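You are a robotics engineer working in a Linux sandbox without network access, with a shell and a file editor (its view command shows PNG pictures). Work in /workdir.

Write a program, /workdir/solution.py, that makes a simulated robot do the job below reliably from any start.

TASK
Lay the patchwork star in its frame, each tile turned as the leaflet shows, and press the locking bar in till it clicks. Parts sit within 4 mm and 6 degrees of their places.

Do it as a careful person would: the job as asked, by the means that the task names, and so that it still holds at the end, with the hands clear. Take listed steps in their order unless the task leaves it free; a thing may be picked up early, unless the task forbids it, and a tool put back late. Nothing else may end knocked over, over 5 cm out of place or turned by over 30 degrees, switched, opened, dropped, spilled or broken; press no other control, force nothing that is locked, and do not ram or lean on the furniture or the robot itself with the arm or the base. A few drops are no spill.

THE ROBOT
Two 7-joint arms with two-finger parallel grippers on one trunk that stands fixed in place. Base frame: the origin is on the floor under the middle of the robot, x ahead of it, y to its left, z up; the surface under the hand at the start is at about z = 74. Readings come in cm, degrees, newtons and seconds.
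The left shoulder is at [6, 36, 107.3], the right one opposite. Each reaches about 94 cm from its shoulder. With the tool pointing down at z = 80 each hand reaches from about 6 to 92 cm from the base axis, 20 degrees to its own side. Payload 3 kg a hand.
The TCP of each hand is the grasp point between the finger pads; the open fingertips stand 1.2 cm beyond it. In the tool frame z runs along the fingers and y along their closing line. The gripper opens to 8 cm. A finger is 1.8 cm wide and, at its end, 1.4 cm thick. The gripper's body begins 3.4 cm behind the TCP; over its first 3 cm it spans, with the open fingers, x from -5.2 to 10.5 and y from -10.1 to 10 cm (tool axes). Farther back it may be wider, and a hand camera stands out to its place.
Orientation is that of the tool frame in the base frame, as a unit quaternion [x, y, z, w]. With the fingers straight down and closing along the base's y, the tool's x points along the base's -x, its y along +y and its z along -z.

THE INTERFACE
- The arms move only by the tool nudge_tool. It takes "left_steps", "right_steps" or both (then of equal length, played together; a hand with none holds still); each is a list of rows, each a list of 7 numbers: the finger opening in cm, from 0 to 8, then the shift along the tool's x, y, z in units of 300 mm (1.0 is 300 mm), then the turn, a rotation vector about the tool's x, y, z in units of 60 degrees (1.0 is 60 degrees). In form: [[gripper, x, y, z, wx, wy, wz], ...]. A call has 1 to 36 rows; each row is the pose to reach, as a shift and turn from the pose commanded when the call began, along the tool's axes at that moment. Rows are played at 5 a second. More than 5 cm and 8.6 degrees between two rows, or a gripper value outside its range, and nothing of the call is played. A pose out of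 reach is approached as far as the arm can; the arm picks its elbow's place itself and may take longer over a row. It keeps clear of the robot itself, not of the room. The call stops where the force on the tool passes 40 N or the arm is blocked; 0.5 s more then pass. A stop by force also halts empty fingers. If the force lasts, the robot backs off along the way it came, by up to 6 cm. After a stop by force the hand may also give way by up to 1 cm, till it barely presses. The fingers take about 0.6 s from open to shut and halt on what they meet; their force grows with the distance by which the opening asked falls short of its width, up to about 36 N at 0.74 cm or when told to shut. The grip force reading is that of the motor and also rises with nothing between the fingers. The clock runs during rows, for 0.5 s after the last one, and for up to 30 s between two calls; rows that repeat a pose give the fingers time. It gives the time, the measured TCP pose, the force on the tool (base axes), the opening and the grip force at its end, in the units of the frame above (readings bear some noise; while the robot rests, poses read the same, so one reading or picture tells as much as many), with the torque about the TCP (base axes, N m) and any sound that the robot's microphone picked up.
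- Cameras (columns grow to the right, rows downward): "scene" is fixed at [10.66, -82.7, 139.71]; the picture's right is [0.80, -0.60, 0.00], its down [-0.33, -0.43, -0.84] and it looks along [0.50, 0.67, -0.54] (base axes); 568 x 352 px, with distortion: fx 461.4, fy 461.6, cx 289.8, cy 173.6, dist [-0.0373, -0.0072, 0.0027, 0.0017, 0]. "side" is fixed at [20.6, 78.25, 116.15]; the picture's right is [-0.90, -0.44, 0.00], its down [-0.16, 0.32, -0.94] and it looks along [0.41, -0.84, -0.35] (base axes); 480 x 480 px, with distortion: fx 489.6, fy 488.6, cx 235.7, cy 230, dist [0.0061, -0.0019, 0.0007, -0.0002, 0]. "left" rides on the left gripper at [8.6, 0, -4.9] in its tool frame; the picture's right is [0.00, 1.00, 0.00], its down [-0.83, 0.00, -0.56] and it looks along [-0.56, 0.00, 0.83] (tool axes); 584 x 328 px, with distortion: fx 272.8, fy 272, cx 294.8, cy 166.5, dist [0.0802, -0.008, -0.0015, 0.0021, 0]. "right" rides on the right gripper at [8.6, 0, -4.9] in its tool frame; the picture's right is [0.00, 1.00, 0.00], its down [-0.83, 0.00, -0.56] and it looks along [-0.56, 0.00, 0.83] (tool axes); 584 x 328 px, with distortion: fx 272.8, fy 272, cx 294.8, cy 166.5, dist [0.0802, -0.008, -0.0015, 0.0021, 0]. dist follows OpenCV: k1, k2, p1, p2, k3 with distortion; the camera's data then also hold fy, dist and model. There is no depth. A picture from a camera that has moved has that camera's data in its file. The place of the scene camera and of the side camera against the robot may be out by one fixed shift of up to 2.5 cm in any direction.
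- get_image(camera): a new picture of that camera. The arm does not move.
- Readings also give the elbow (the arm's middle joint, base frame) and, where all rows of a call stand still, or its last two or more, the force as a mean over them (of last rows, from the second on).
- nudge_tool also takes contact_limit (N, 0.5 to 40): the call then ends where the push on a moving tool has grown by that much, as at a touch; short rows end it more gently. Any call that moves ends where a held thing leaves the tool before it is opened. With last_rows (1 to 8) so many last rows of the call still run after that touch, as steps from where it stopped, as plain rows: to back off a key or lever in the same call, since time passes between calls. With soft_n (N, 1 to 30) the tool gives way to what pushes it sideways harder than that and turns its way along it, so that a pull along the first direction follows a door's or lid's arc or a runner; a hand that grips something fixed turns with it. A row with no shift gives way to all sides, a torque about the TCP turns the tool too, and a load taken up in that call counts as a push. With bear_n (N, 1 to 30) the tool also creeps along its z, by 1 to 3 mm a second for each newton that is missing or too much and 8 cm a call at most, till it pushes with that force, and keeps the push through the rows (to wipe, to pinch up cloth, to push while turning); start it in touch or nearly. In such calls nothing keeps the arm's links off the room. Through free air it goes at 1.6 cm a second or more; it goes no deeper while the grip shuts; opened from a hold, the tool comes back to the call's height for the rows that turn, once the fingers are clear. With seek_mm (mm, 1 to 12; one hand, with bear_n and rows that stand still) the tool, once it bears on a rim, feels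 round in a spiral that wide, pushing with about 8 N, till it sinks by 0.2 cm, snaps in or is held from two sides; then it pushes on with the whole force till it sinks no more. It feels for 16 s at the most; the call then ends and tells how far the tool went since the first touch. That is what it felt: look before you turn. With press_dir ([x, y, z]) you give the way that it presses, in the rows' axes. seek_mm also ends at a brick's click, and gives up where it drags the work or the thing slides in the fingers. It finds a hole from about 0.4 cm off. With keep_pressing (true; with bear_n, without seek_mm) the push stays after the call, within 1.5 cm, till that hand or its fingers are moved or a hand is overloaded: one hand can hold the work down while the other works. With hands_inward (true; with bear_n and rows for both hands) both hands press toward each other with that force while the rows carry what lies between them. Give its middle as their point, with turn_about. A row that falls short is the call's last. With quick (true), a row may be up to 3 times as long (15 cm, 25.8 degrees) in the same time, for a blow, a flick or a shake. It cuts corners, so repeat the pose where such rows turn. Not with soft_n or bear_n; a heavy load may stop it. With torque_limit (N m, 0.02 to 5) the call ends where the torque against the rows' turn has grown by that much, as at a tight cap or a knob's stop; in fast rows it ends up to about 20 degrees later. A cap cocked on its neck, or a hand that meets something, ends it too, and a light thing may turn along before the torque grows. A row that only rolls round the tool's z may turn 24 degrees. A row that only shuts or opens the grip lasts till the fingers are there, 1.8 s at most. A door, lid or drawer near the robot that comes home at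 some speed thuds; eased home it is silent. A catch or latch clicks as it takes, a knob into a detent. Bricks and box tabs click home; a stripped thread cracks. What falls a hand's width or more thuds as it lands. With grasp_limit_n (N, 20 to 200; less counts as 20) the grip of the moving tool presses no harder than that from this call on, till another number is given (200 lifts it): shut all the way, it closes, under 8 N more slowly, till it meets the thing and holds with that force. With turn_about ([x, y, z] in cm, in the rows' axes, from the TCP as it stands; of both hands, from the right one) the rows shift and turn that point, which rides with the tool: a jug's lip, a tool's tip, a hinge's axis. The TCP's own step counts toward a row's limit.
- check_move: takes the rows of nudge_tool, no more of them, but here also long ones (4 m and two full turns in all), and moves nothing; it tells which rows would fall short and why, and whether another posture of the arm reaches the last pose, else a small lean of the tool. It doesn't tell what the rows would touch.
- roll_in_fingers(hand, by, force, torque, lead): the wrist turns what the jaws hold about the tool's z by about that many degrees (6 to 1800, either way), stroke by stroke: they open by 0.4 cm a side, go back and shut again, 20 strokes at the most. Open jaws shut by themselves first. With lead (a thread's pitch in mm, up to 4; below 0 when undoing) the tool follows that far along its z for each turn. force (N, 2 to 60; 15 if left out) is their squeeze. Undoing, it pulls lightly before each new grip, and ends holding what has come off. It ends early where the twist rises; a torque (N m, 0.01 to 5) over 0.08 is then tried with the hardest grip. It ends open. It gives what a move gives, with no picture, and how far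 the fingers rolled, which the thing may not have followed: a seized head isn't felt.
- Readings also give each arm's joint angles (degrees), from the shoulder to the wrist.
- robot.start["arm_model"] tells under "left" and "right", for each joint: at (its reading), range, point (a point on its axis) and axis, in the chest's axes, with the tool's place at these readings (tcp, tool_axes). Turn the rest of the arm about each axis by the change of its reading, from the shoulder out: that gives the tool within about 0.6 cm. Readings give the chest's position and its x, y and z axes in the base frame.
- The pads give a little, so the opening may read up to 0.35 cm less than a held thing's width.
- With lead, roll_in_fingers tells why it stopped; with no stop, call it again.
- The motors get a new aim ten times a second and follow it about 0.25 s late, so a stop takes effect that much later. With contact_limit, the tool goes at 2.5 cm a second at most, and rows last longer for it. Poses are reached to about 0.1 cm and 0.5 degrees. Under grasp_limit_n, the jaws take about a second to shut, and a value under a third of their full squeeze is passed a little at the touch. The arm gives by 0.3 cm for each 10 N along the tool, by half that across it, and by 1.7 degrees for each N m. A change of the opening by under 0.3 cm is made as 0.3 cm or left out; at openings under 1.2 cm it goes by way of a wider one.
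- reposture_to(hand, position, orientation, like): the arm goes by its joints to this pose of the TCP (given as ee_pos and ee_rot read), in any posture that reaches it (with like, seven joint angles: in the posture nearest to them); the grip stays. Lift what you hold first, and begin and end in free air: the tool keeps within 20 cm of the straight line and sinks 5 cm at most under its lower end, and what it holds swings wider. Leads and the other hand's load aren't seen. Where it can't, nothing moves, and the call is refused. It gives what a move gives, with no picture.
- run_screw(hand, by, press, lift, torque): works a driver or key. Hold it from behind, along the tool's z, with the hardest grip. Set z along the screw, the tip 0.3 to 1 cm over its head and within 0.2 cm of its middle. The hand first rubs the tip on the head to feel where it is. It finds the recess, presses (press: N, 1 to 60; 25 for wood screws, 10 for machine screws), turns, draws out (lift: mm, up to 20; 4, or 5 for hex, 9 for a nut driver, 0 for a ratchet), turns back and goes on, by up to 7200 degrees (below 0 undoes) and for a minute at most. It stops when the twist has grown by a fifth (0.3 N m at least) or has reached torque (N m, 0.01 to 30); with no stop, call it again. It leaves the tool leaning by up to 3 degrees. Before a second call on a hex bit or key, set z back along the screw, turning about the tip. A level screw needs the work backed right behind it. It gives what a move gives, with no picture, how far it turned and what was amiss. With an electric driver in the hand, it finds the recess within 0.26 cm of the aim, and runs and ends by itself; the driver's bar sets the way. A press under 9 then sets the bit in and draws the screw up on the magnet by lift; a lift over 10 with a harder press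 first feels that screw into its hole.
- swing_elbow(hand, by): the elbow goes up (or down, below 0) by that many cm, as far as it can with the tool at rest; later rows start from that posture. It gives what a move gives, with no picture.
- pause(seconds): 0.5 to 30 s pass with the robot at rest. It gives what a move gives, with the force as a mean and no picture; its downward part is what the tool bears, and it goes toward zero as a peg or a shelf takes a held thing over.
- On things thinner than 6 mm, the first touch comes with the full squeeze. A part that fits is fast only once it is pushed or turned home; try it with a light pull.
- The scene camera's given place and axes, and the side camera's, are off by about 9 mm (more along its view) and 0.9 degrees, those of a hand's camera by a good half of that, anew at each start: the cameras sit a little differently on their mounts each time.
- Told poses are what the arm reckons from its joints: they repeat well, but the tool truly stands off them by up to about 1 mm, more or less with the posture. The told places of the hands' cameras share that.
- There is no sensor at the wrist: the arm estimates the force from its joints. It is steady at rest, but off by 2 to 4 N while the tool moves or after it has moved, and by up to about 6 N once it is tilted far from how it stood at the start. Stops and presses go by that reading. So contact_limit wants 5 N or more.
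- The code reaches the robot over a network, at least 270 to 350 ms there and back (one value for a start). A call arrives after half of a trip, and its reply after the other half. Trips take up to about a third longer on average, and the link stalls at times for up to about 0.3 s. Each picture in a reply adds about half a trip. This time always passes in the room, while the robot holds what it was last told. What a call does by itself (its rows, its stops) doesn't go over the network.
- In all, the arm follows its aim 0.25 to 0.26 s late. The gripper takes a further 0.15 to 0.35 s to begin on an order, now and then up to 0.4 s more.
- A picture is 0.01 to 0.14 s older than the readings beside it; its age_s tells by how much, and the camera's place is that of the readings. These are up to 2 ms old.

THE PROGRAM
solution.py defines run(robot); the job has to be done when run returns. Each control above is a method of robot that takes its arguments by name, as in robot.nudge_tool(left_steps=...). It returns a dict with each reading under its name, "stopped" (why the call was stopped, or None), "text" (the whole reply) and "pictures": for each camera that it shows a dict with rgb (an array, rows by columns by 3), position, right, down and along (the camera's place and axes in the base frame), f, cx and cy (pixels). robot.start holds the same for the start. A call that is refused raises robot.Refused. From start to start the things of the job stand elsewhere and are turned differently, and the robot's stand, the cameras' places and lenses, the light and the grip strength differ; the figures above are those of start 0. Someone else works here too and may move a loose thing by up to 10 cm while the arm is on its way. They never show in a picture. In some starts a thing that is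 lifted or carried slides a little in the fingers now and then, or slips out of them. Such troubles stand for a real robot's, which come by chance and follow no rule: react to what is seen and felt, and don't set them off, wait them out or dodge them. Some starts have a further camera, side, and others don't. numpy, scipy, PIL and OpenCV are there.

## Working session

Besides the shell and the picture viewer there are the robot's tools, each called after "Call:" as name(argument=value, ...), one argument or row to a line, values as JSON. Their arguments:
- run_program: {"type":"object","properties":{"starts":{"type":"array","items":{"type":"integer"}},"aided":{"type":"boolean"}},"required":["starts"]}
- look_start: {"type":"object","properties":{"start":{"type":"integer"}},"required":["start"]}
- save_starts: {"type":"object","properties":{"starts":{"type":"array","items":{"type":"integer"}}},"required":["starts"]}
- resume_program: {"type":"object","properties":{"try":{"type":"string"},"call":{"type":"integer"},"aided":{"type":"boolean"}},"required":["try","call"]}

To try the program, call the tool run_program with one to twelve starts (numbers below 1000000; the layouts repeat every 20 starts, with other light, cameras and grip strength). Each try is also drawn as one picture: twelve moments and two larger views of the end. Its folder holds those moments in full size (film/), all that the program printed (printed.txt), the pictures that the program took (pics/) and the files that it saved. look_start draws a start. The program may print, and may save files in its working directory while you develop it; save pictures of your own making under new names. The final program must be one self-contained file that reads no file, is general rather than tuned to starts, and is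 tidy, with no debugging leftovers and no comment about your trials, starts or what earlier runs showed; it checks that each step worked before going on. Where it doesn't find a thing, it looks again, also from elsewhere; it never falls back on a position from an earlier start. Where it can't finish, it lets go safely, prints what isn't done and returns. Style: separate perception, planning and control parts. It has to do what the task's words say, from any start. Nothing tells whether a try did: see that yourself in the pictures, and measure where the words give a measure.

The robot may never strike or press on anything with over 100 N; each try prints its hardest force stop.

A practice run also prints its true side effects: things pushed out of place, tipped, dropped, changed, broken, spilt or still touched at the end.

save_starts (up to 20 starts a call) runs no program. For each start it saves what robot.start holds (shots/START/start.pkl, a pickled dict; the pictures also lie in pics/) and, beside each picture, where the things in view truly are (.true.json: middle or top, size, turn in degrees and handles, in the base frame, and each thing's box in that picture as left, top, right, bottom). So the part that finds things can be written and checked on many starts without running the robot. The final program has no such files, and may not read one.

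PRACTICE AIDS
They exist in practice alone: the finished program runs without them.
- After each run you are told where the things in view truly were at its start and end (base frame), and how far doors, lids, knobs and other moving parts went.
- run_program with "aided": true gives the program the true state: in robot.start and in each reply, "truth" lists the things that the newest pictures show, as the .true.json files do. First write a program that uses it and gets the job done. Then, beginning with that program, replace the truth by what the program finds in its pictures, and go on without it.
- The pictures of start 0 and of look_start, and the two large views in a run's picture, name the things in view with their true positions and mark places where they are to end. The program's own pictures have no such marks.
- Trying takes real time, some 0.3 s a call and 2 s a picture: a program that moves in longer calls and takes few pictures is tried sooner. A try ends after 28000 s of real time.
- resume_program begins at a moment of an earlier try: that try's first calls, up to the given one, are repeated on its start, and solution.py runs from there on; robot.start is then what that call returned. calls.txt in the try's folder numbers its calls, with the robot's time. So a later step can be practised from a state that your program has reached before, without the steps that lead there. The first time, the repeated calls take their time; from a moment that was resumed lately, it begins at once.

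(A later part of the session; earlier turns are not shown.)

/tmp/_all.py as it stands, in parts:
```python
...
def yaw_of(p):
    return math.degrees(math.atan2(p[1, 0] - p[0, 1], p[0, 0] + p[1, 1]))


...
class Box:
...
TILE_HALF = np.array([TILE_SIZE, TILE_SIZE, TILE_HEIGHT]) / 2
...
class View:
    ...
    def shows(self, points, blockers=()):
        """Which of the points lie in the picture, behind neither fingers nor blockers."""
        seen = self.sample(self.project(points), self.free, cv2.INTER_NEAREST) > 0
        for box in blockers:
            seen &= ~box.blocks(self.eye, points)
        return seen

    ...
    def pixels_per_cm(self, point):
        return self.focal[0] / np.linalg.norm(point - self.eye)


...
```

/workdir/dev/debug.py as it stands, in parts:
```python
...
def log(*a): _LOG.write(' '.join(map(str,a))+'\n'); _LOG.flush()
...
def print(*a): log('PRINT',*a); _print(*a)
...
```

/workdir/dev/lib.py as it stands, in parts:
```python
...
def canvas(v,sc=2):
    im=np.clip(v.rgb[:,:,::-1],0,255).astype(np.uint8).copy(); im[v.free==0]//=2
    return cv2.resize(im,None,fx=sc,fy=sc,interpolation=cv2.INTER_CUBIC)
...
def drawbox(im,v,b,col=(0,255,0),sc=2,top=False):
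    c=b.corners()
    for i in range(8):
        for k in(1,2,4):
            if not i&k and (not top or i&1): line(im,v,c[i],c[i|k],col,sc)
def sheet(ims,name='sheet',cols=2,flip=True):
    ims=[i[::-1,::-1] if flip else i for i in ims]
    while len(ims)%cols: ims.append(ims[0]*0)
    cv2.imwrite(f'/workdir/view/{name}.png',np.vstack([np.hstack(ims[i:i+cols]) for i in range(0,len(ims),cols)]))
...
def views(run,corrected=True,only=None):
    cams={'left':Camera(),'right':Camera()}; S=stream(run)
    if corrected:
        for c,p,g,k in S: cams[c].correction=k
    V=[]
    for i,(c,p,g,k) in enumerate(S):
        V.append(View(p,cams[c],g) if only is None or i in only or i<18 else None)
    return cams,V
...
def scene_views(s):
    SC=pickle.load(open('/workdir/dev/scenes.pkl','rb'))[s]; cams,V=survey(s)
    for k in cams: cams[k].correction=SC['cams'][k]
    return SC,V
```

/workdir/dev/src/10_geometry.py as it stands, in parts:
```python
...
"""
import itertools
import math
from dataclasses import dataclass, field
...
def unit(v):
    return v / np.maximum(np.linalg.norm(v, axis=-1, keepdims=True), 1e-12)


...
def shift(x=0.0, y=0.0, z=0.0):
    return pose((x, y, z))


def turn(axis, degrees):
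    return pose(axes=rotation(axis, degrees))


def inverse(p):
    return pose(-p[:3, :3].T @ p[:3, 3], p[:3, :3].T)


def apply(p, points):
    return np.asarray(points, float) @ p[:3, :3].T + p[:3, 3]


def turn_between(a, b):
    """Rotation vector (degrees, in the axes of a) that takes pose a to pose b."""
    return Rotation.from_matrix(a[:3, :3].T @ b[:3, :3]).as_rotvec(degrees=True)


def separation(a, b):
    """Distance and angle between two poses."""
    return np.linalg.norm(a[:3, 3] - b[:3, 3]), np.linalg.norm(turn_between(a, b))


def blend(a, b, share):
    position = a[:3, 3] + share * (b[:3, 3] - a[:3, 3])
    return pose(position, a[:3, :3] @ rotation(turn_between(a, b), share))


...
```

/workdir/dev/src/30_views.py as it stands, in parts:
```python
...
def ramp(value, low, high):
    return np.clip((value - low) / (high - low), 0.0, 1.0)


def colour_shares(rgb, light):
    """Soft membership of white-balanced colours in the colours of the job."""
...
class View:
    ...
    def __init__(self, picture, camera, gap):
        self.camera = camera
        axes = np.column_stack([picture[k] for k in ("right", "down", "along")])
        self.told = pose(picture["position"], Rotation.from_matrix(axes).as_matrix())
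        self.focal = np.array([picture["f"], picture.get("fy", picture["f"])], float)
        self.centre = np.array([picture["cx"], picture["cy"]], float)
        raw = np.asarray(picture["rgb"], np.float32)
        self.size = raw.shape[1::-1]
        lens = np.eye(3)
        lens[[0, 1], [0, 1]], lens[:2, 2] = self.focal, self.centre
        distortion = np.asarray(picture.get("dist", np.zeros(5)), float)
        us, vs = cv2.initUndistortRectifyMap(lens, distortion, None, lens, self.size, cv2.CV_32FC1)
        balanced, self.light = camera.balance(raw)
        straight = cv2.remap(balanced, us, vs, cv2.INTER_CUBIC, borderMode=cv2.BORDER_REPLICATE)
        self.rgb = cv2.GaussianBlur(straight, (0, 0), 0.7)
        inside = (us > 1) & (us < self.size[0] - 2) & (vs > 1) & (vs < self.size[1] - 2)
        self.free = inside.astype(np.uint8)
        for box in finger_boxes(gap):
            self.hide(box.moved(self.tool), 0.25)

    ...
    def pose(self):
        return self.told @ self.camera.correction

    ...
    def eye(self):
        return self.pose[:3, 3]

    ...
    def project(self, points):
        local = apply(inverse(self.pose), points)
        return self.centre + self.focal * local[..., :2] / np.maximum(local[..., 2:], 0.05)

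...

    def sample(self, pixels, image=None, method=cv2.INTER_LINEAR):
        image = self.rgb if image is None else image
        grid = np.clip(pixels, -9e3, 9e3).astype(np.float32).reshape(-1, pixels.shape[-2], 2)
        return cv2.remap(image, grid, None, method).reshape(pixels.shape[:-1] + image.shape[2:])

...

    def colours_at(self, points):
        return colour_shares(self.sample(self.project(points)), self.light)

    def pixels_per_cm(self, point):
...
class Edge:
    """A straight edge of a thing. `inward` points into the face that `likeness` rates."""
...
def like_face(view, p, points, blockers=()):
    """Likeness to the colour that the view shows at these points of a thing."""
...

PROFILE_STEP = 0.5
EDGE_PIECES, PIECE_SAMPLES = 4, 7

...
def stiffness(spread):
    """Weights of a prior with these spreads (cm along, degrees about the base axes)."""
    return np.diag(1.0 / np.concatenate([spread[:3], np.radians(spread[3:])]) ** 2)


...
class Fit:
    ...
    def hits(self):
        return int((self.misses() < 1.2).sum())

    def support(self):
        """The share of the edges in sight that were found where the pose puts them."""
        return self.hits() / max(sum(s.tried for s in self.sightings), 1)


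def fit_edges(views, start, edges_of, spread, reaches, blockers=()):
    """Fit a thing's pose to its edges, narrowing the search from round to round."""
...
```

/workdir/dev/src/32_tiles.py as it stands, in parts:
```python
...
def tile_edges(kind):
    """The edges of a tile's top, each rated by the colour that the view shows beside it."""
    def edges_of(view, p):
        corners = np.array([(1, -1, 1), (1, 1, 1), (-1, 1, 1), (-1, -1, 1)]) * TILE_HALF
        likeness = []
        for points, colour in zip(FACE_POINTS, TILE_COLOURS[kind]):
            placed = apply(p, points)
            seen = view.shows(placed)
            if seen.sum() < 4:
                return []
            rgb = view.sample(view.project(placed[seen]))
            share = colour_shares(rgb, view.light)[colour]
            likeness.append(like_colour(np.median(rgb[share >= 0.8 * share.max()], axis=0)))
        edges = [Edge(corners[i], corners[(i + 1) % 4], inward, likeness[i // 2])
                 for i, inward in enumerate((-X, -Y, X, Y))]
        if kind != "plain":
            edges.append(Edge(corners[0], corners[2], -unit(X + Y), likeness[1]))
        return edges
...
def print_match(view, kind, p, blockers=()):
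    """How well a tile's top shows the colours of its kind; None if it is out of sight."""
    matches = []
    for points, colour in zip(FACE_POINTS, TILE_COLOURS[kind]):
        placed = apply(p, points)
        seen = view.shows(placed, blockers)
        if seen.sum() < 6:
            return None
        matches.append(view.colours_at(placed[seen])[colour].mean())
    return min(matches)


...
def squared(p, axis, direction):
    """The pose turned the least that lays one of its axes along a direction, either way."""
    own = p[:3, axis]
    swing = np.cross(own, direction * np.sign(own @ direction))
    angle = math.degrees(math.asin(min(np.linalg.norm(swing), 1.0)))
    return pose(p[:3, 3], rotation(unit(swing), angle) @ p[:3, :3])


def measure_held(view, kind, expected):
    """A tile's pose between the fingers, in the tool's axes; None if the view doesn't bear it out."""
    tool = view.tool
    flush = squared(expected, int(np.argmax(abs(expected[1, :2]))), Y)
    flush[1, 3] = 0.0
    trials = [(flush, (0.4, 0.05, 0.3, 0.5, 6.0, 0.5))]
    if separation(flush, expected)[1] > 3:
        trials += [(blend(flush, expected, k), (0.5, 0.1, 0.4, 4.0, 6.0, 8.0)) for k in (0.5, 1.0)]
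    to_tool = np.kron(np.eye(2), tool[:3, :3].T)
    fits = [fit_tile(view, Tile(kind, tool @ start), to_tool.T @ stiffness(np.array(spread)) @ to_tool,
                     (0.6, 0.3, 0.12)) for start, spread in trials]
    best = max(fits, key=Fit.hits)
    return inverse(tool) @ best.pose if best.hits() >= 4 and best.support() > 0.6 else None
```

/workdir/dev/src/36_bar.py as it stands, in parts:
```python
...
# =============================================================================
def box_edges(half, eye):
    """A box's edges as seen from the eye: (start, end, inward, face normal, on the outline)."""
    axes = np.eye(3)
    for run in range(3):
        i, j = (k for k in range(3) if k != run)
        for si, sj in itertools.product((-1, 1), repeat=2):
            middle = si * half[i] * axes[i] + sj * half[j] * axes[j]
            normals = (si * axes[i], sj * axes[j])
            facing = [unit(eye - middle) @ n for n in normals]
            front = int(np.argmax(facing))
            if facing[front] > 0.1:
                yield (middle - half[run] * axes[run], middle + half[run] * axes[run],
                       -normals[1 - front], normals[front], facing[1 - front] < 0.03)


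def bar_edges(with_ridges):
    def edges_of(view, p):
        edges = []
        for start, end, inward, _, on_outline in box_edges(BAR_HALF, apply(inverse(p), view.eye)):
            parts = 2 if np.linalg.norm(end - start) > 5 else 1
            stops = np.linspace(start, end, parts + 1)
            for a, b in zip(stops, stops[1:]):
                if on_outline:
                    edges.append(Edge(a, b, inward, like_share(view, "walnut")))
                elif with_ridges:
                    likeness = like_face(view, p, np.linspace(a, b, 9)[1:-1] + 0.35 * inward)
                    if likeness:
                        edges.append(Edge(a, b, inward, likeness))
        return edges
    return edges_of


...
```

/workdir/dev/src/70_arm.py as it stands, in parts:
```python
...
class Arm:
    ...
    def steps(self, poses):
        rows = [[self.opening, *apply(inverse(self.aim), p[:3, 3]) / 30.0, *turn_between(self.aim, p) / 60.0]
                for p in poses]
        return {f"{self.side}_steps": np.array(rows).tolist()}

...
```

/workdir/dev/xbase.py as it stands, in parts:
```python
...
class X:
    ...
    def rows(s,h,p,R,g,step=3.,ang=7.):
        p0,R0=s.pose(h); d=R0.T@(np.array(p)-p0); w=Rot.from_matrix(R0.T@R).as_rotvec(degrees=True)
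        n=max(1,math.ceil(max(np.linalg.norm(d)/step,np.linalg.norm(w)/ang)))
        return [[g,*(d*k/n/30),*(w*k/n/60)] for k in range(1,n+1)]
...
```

View /workdir/view/sheet.png

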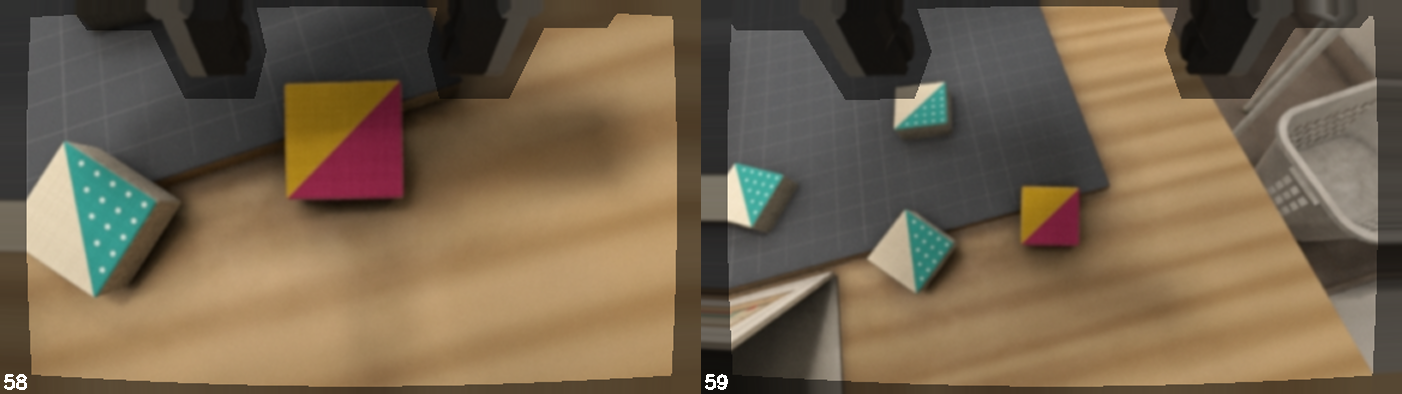

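```bash
cd /workdir/dev; python3 - <<'E'
import re
def sub(f,a,b,n=1):
    s=open('src/'+f).read(); assert s.count(a)>=1,(f,a); open('src/'+f,'w').write(s.replace(a,b) if n==0 else s.replace(a,b,n))
# views: keep the unmasked area
sub('30_views.py','''        inside = (us > 1) & (us < self.size[0] - 2) & (vs > 1) & (vs < self.size[1] - 2)
        self.free = inside.astype(np.uint8)
''','''        self.inside = ((us > 1) & (us < self.size[0] - 2) & (vs > 1) & (vs < self.size[1] - 2)).astype(np.uint8)
        self.free = self.inside.copy()
''')
sub('30_views.py','''    def sample(self, pixels''','''    def unmasked(self):
        """The same view with the fingers left in, for a look at what they hold."""
        view = copy.copy(self)
        view.free = self.inside
        return view

    def sample(self, pixels''')
sub('30_views.py','''    def colours_at(self, points):
        return colour_shares(self.sample(self.project(points)), self.light)
''','''    def colours_at(self, points, shade=1.0):
        return colour_shares(self.sample(self.project(points)), self.light * shade)

    def shade_at(self, point):
        """The share of the light that may be left at a point, the hand being so near."""
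        return 0.5 + 0.5 * ramp(np.linalg.norm(point - self.tool[:3, 3]), 6.0, 18.0)
''')
sub('10_geometry.py','import itertools\n','import copy\nimport itertools\n')
sub('32_tiles.py','''            share = colour_shares(rgb, view.light)[colour]
''','''            share = colour_shares(rgb, view.light * view.shade_at(p[:3, 3]))[colour]
''')
sub('32_tiles.py','view.colours_at(placed[seen])[colour].mean()','view.colours_at(placed[seen], view.shade_at(p[:3, 3]))[colour].mean()')
s=open('src/36_bar.py').read()
i=s.index('def box_edges'); j=s.index('def bar_edges')
be=s[i:j]; open('src/36_bar.py','w').write(s[:i]+s[j:])
sub('30_views.py','PROFILE_STEP = 0.5\n',be+'PROFILE_STEP = 0.5\n')
s=open('src/32_tiles.py').read()
s=s[:s.index('def measure_held')]+'''def held_tile_edges(kind):
    """The edges of a tile's top, and the outline of the felt sides that face the camera."""
    def edges_of(view, p):
        edges = tile_edges(kind)(view, p)
        for start, end, inward, normal, on_outline in box_edges(TILE_HALF, apply(inverse(p), view.eye)):
            if on_outline and not normal[2] and min(start[2], end[2]) < 0:
                likeness = like_face(view, p, np.linspace(start, end, 9)[1:-1] + 0.8 * inward)
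                if likeness:
                    edges.append(Edge(start, end, inward, likeness))
        return edges
    return edges_of


def in_tool_axes(tool, spread):
    """Weights of a prior whose spreads are given in the tool's axes."""
    to_tool = np.kron(np.eye(2), tool[:3, :3].T)
    return to_tool.T @ stiffness(np.array(spread)) @ to_tool


def measure_held(view, kind, expected):
    """A tile's pose between the fingers, in the tool's axes; None if the view doesn't bear out any."""
    view, tool = view.unmasked(), view.tool
    flush = squared(expected, int(np.argmax(abs(expected[1, :2]))), Y)
    flush[1, 3] = 0.0

    def fit_from(start, spread=(0.4, 0.05, 0.3, 0.5, 6.0, 0.5), reaches=(0.5, 0.25, 0.12)):
        return fit_edges([view], tool @ start, held_tile_edges(kind), in_tool_axes(tool, spread), reaches)

    best = fit_from(flush, reaches=(0.25, 0.12))
    if best.support() > 0.8 and best.hits() >= 14:
        distance, angle = separation(tool @ flush, best.pose)
        if distance < 0.25 and angle < 3.5:
            return flush
    fits = [best] + [fit_from(shift(z=slid) @ turn(Y, swung) @ flush) for slid in (0, 0.5) for swung in (0, -12, 12)]
    if separation(flush, expected)[1] > 3:
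        fits += [fit_from(blend(flush, expected, share), (0.5, 0.1, 0.4, 4.0, 6.0, 8.0)) for share in (0.5, 1.0)]
    best = max(fits, key=Fit.hits)
    return inverse(tool) @ best.pose if best.hits() >= 10 and best.support() > 0.6 else None
'''
open('src/32_tiles.py','w').write(s)
sub('70_arm.py','''        rows = [[self.opening, *apply(inverse(self.aim), p[:3, 3]) / 30.0, *turn_between(self.aim, p) / 60.0]
                for p in poses]
''','''        rows, last = [], np.zeros(3)
        for p in poses:
            turned = turn_between(self.aim, p)
            last = min((turned, turned - 360 * unit(turned)), key=lambda way: np.linalg.norm(way - last))
            rows.append([self.opening, *apply(inverse(self.aim), p[:3, 3]) / 30.0, *last / 60.0])
''')
E
cat > t13.py <<'E'
from lib import *
import re
for run in ('008_start0','008_start7'):
    L=open(f'/workdir/runs/{run}/log.txt').read().split('\n'); cams,V=views('/workdir/runs/'+run)
    kind=None
    for i,l in enumerate(L):
        if l.startswith('approach'): kind=l.split()[2]
        if l.startswith('measure_held') and 'pic' in L[i-1] and i<560:
            n=int(L[i-1].split()[2]); w=l.split('was')[1]
            t,z,x=[np.array(list(map(float,m.split()))) for m in re.findall(r'\[(.*?)\]',w)]
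            if not L[i-3].startswith('measure_held'):
                z=unit(z); x=unit(x-(x@z)*z); E=pose(t,np.column_stack([x,np.cross(z,x),z]))
            v=V[n]; t0=time.time(); r=measure_held(v,kind,E); dt=time.time()-t0
            f=fit_edges([v.unmasked()],v.tool@E,held_tile_edges(kind),in_tool_axes(v.tool,(0.4,0.05,0.3,.5,6,.5)),(0.25,0.12)); q=inverse(v.tool)@f.pose
            print(run[-1],n,kind[:3],'raw d',(q-E)[:3,3],'%.1f'%separation(q,E)[1],f.hits(),'%.2f'%f.support(),'->',None if r is None else ((r-E)[:3,3],round(separation(r,E)[1],1)),'%.2fs'%dt)
E
python3 t13.py
```

```text
0 19 pla raw d [-0.15  0.03 -0.04] 3.0 20 1.00 -> (array([0., 0., 0.]), np.float64(0.0)) 0.06s
0 20 pla raw d [-0.15  0.04  0.05] 1.6 16 0.73 -> (array([-0.17,  0.05, -0.04]), np.float64(3.4)) 0.59s
0 26 sta raw d [-0.16  0.01 -0.03] 2.2 21 0.95 -> (array([0., 0., 0.]), np.float64(0.0)) 0.05s
0 27 sta raw d [-0.2   0.04 -0.01] 2.4 21 0.95 -> (array([0., 0., 0.]), np.float64(0.0)) 0.06s
0 30 sta raw d [-0.23  0.   -0.04] 1.0 19 0.76 -> (array([-0.24,  0.03, -0.07]), np.float64(2.3)) 0.63s
0 31 sta raw d [-0.24  0.01 -0.01] 1.3 21 0.84 -> (array([0., 0., 0.]), np.float64(0.0)) 0.06s
0 34 pla raw d [-0.15  0.03  0.03] 2.5 22 1.00 -> (array([0., 0., 0.]), np.float64(0.0)) 0.05s
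0 35 pla raw d [-0.16 -0.01 -0.04] 0.9 21 0.95 -> (array([0., 0., 0.]), np.float64(0.0)) 0.05s
0 38 sta raw d [-0.02  0.04 -0.04] 2.0 22 0.88 -> (array([0., 0., 0.]), np.float64(0.0)) 0.06s
0 39 sta raw d [-0.04  0.02 -0.01] 1.7 23 0.92 -> (array([0., 0., 0.]), np.float64(0.0)) 0.06s
0 42 pin raw d [-0.03  0.04 -0.05] 0.9 28 0.97 -> (array([0., 0., 0.]), np.float64(0.0)) 0.06s
0 43 pin raw d [-0.01  0.02 -0.06] 0.4 26 0.84 -> (array([0., 0., 0.]), np.float64(0.0)) 0.06s
0 46 pin raw d [-0.23  0.03  0.02] 1.9 24 0.96 -> (array([0., 0., 0.]), np.float64(0.0)) 0.06s
0 47 pin raw d [-0.26  0.02  0.03] 1.9 23 0.92 -> (array([-0.26,  0.02,  0.03]), np.float64(1.8)) 0.63s
0 50 sta raw d [-0.11  0.06  0.07] 1.2 23 0.92 -> (array([0., 0., 0.]), np.float64(0.0)) 0.05s
0 51 sta raw d [-0.05  0.02  0.04] 1.5 22 0.88 -> (array([0., 0., 0.]), np.float64(0.0)) 0.05s
0 54 sta raw d [-0.15  0.    0.03] 1.0 20 0.83 -> (array([0., 0., 0.]), np.float64(0.0)) 0.05s
0 55 sta raw d [-0.13  0.03 -0.02] 0.7 16 0.73 -> (array([-0.13,  0.04, -0.09]), np.float64(3.4)) 0.60s
0 58 pin raw d [-0.14  0.04  0.05] 2.0 21 0.88 -> (array([0., 0., 0.]), np.float64(0.0)) 0.06s
0 59 pin raw d [-0.13  0.04  0.03] 2.4 23 0.96 -> (array([0., 0., 0.]), np.float64(0.0)) 0.06s
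0 62 pin raw d [-0.09  0.03  0.08] 0.7 21 0.84 -> (array([0., 0., 0.]), np.float64(0.0)) 0.06s
0 63 pin raw d [-0.11  0.02  0.06] 1.5 22 0.92 -> (array([0., 0., 0.]), np.float64(0.0)) 0.06s
0 68 sta raw d [-0.14  0.02 -0.08] 0.5 18 0.82 -> (array([0., 0., 0.]), np.float64(0.0)) 0.06s
0 69 sta raw d [-0.05  0.02 -0.01] 1.1 18 0.82 -> (array([0., 0., 0.]), np.float64(0.0)) 0.05s
0 71 sta raw d [-0.01  0.02 -0.07] 2.1 20 0.91 -> (array([0., 0., 0.]), np.float64(0.0)) 0.06s
0 72 sta raw d [-0.03  0.01 -0.05] 2.0 20 0.91 -> (array([0., 0., 0.]), np.float64(0.0)) 0.06s
0 75 pla raw d [-0.01  0.03  0.09] 1.8 22 1.00 -> (array([0., 0., 0.]), np.float64(0.0)) 0.05s
0 76 pla raw d [0.01 0.03 0.1 ] 3.8 18 0.82 -> (array([0.01, 0.03, 0.1 ]), np.float64(3.8)) 0.52s
0 79 sta raw d [-0.25  0.07  0.01] 1.3 22 0.92 -> (array([-0.26,  0.07,  0.02]), np.float64(1.4)) 0.75s
0 80 sta raw d [-0.24  0.05  0.17] 2.7 22 0.92 -> (array([-0.21,  0.06,  0.16]), np.float64(3.6)) 0.70s
0 82 sta raw d [-0.05  0.02 -0.03] 1.0 24 0.96 -> (array([0., 0., 0.]), np.float64(0.0)) 0.05s
0 83 sta raw d [-0.05  0.02 -0.05] 0.9 22 0.88 -> (array([0., 0., 0.]), np.float64(0.0)) 0.05s
0 94 sta raw d [-0.06  0.04  0.03] 1.7 22 0.92 -> (array([0., 0., 0.]), np.float64(0.0)) 0.05s
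0 95 sta raw d [-0.06  0.04  0.03] 1.8 22 0.92 -> (array([0., 0., 0.]), np.float64(0.0)) 0.05s
7 19 pla raw d [-0.2   0.01 -0.05] 3.0 19 0.95 -> (array([0., 0., 0.]), np.float64(0.0)) 0.05s
7 20 pla raw d [-0.18  0.02  0.06] 2.3 15 0.75 -> (array([-0.07,  0.06,  0.28]), np.float64(13.4)) 0.49s
7 23 sta raw d [-0.12  0.02  0.02] 1.6 20 0.80 -> (array([-0.11,  0.02,  0.03]), np.float64(2.1)) 0.56s
7 24 sta raw d [-0.14  0.02  0.01] 0.7 23 0.92 -> (array([0., 0., 0.]), np.float64(0.0)) 0.06s
7 28 sta raw d [-0.23  0.02 -0.15] 2.6 20 0.91 -> (array([-0.23,  0.04, -0.12]), np.float64(1.9)) 0.61s
7 29 sta raw d [-0.22  0.01 -0.09] 1.1 18 0.78 -> (array([-0.22,  0.01, -0.07]), np.float64(1.9)) 0.54s
7 32 pla raw d [-0.12  0.01 -0.06] 1.8 15 0.75 -> (array([-0.15,  0.03,  0.05]), np.float64(5.4)) 0.63s
7 33 pla raw d [-0.17  0.03 -0.03] 1.3 20 0.91 -> (array([0., 0., 0.]), np.float64(0.0)) 0.06s
7 36 sta raw d [-0.02  0.02 -0.06] 1.5 23 0.92 -> (array([0., 0., 0.]), np.float64(0.0)) 0.07s
7 37 sta raw d [-0.03  0.01 -0.06] 1.6 23 0.92 -> (array([0., 0., 0.]), np.float64(0.0)) 0.07s
7 40 pin raw d [-0.16  0.01  0.04] 1.9 20 0.80 -> (array([-0.17,  0.01,  0.04]), np.float64(2.0)) 0.65s
7 41 pin raw d [-0.17  0.    0.06] 1.5 21 0.84 -> (array([0., 0., 0.]), np.float64(0.0)) 0.05s
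7 44 pin raw d [-0.05  0.01  0.12] 0.4 22 1.00 -> (array([0., 0., 0.]), np.float64(0.0)) 0.05s
7 45 pin raw d [-0.02  0.02  0.09] 0.7 22 1.00 -> (array([0., 0., 0.]), np.float64(0.0)) 0.05s
7 48 sta raw d [-0.09  0.02  0.05] 1.3 25 1.00 -> (array([0., 0., 0.]), np.float64(0.0)) 0.05s
7 51 sta raw d [-0.06  0.01 -0.06] 1.4 20 0.80 -> (array([-0.06,  0.01, -0.06]), np.float64(1.3)) 0.60s
7 52 sta raw d [-0.08  0.02 -0.06] 0.9 20 0.80 -> (array([-0.08,  0.02, -0.06]), np.float64(1.1)) 0.60s
7 55 sta raw d [-0.04  0.02  0.1 ] 1.8 23 1.00 -> (array([0., 0., 0.]), np.float64(0.0)) 0.05s
7 56 sta raw d [-0.08  0.02  0.11] 1.1 17 0.77 -> (array([-0.07,  0.01,  0.1 ]), np.float64(1.0)) 0.61s
7 75 pin raw d [-0.03 -0.04  0.25] 8.0 21 0.66 -> (array([-0.05,  0.01,  0.26]), np.float64(8.8)) 0.68s
7 76 pin raw d [-0.16 -0.07  0.07] 0.4 27 0.84 -> (array([-0.16, -0.  ,  0.08]), np.float64(2.8)) 0.77s
7 78 pin raw d [0.06 0.01 0.06] 0.3 18 0.78 -> (array([0.06, 0.  , 0.09]), np.float64(1.5)) 0.56s
7 79 pin raw d [0.01 0.02 0.1 ] 0.8 16 0.73 -> (array([0.  , 0.03, 0.04]), np.float64(2.7)) 0.67s
7 82 pin raw d [-0.12 -0.06 -0.16] 1.0 20 0.80 -> (array([-0.05, -0.1 , -0.24]), np.float64(3.1)) 0.70s
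7 83 pin raw d [-0.04  0.03  0.  ] 1.3 20 0.83 -> (array([ 0.21, -0.04, -0.29]), np.float64(3.8)) 0.69s
7 85 pin raw d [-0.18  0.   -0.13] 2.2 22 0.92 -> (array([0., 0., 0.]), np.float64(0.0)) 0.06s
7 86 pin raw d [-0.18  0.   -0.13] 2.1 23 0.96 -> (array([0., 0., 0.]), np.float64(0.0)) 0.06s
7 88 pin raw d [-0.25  0.02 -0.08] 1.7 21 0.88 -> (array([-0.25, -0.  , -0.09]), np.float64(1.9)) 0.57s
7 89 pin raw d [-0.25  0.01 -0.09] 2.0 21 0.88 -> (array([-0.26,  0.  , -0.08]), np.float64(1.9)) 0.55s
7 91 pin raw d [-0.25  0.02 -0.12] 2.1 21 0.91 -> (array([-0.24,  0.  , -0.12]), np.float64(2.0)) 0.57s
7 92 pin raw d [-0.25  0.02 -0.1 ] 1.7 24 1.00 -> (array([-0.25,  0.02, -0.1 ]), np.float64(1.7)) 0.50s
7 94 pin raw d [-0.22  0.01 -0.09] 1.9 22 0.92 -> (array([0., 0., 0.]), np.float64(0.0)) 0.05s
7 95 pin raw d [-0.22  0.02 -0.08] 1.8 21 0.88 -> (array([0., 0., 0.]), np.float64(0.0)) 0.04s
7 97 pin raw d [-0.2  -0.01 -0.07] 1.8 23 0.92 -> (array([0., 0., 0.]), np.float64(0.0)) 0.04s
```

```bash
cd /workdir/dev; cat > t14.py <<'E'
from lib import *
ims=[]
for run,ns in (('008_start0',(19,30,38,46)),('008_start7',(20,28,32,88))):
    cams,V=views('/workdir/runs/'+run,only=ns)
    for n in ns:
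        v=V[n].unmasked(); im=canvas(v,3); im=np.clip(im*1.5,0,255).astype(np.uint8)
        drawbox(im,v,Box(v.tool@shift(z=0.75),TILE_HALF),(0,255,0),3)
        ims.append(im[-380:,560:1220])
sheet(ims,cols=2)
E
python3 t14.py
```

```text
(no output)
```

View /workdir/view/sheet.png

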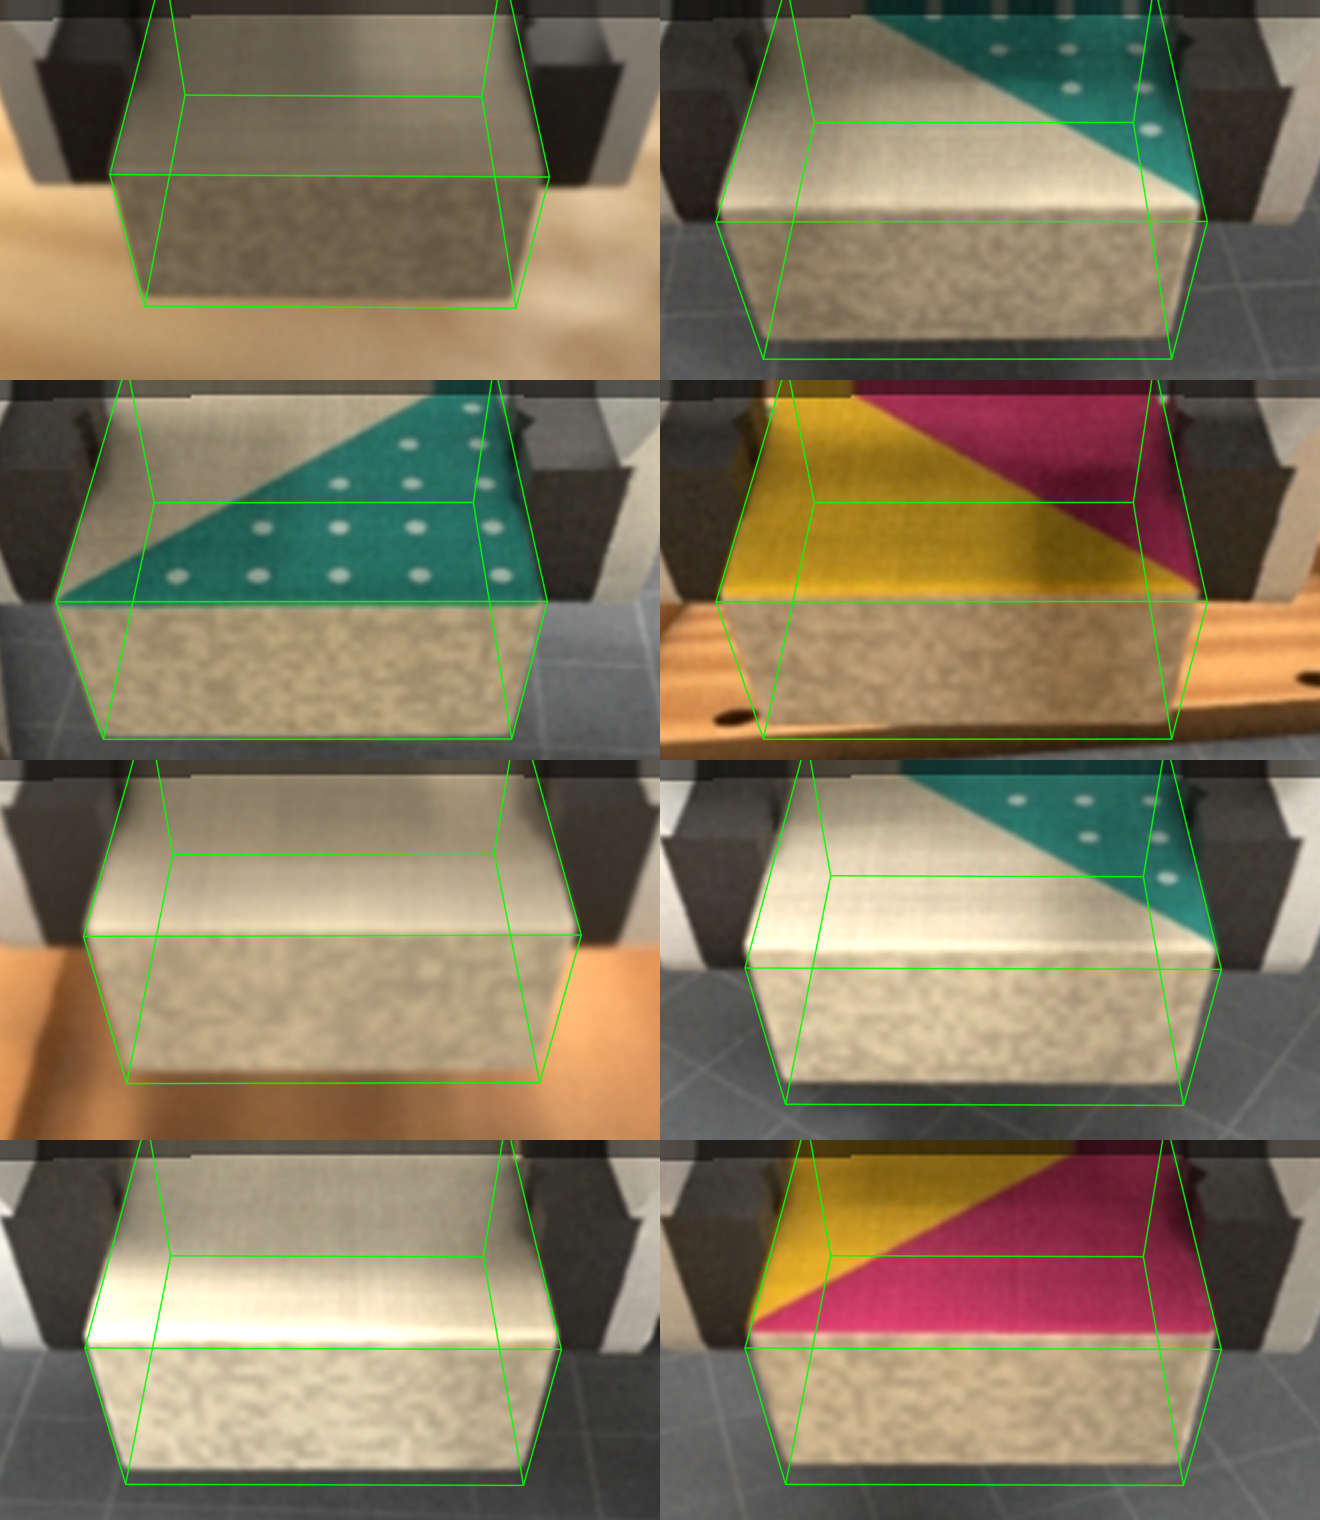

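```bash
cd /workdir/dev; python3 - <<'E'
s=open('src/32_tiles.py').read()
a=s.index("    best = fit_from(flush, reaches=(0.25, 0.12))"); b=s.index("    fits = [best] +")
s=s[:a]+'''    best = fit_from(flush, reaches=(0.25, 0.12))
    x, _, z = (inverse(tool) @ best.pose - flush)[:3, 3]
    unmoved = abs(x) < 0.4 and abs(z) < 0.22 and separation(tool @ flush, best.pose)[1] < 5
    if unmoved and best.support() > 0.68 and best.hits() >= 13:
        return shift(x=x / 2) @ flush
'''+s[b:]
open('src/32_tiles.py','w').write(s)
E
cat t6.py; cat > t15.py <<'E'
from lib import *
ims=[]
for s in range(20):
    SC,V=scene_views(s); b=SC['bar']; c=b[:3,3]
    cand=[v for v in V if v.shows(apply(b,[(-8,0,0),(8,0,0)])).all()]
    v=max(cand,key=lambda v:v.pixels_per_cm(c)); u=v.project(c); r=int(13*v.pixels_per_cm(c))
    im=cv2.getRectSubPix(np.clip(v.rgb[:,:,::-1]*1.2,0,255).astype(np.uint8),(2*r,int(1.5*r)),tuple(map(float,u)))
    im=cv2.resize(im,(360,270),interpolation=cv2.INTER_CUBIC)[::-1,::-1].copy(); cv2.putText(im,'%d (%.0f,%.0f) %.0f'%(s,c[0],c[1],yaw_of(b)),(3,15),0,.5,(255,255,255),1); ims.append(im)
sheet(ims,cols=4,flip=False)
E
python3 t15.py
```

```text
from lib import *
from scipy.optimize import least_squares
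cal=pickle.load(open('cal004.pkl','rb'))
ims=[]
def load(s):
    cams,V=xviews(f'/workdir/runs/004_start{s}')
    for k in cams: cams[k].correction=cal[s][0][k]
    return [v for c,v in V],[Tile(*t) for t in cal[s][1]]
for s in (0,5,10,16,17,19):
    V,tiles=load(s); t0=time.time(); B=[t.box() for t in tiles]
    S=[V[i] for i in(0,1,2,3,9,10,11,12)]
    p=spot_frame(S,(45,100),(-35,35),75.8); f=fit_frame(S+[V[4],V[13]],p,blockers=B); t1=time.time()
    L=find_leaflet(S,(60,110),(-60,45),74); t2=time.time()
    b=spot_bar(S,(40,105),(-75,10),76,leaflet_boxes(L)); t3=time.time()
    print(s,'frame',p[:3,3],yaw_of(p),f.pose[:3,3],'%.2f'%yaw_of(f.pose),'%.2f'%f.support(),'leaf',L[:3,3]-f.pose[:3,3],'%.1f'%yaw_of(L),'bar',b[:3,3],yaw_of(b),'%.1f %.1f %.1f'%(t1-t0,t2-t1,t3-t2))
    BV=[v for v in V[9:] if v.shows(apply(b,[(k,0,0) for k in range(-8,9)])).mean()>.5]
    if s==0:
        cams,W=xviews('/workdir/runs/003_start0'); cams['right'].correction=cal[0][0]['right']; BV+=[W[i][1] for i in(9,10,11,12)]
    c=fit_edges(BV,b,bar_edges(False),np.array([1,1,1,8,8,8.]),(1.0,.6),B).pose; R=[]
    for roll in range(0,180,30):
        g=fit_edges(BV,c@turn(X,roll),bar_edges(False),FREE,(.5,.3),B); g=fit_bar(BV,g.pose,FREE,blockers=B); R.append(g)
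    print('   ',len(BV),[(round(np.degrees(np.arctan2(g.pose[2,1],g.pose[2,2]))),g.hits()) for g in R]); g=max(R,key=lambda g:g.hits())
    ev=[peg_evidence(BV,g.pose@turn(X,a),B) for a in (0,180,90,270)]; print('   peg',[np.round(e,1).tolist() for e in ev])
    P=g.pose@turn(X,180*int(sum(ev[1])>sum(ev[0])))
    def res(x): return np.concatenate([Sighting(s.view,s.points*x[6:9]/BAR_HALF,s.normals,0,0).errors(stepped(g.pose,x[:6]))[0] for s in g.sightings if len(s.points)])
    r=least_squares(res,np.r_[np.zeros(6),BAR_HALF],loss='cauchy',f_scale=.5); print('   size',2*r.x[6:],np.median(abs(r.fun)),P[:3,3],P[:3,2])
    v=max(BV,key=lambda v:v.pixels_per_cm(P[:3,3])); im=canvas(v,1.2); drawbox(im,v,Box(P,BAR_HALF),sc=1.2)
    for x in(-6,6): drawbox(im,v,Box(P@shift(x,0,-BAR_HALF[2]-PEG_LENGTH/2),np.array([.4,.4,PEG_LENGTH/2])),(255,255,0),1.2)
    for b in leaflet_boxes(L): drawbox(im,v,b,(0,0,255),1.2)
    ims.append(im)
sheet(ims)
```

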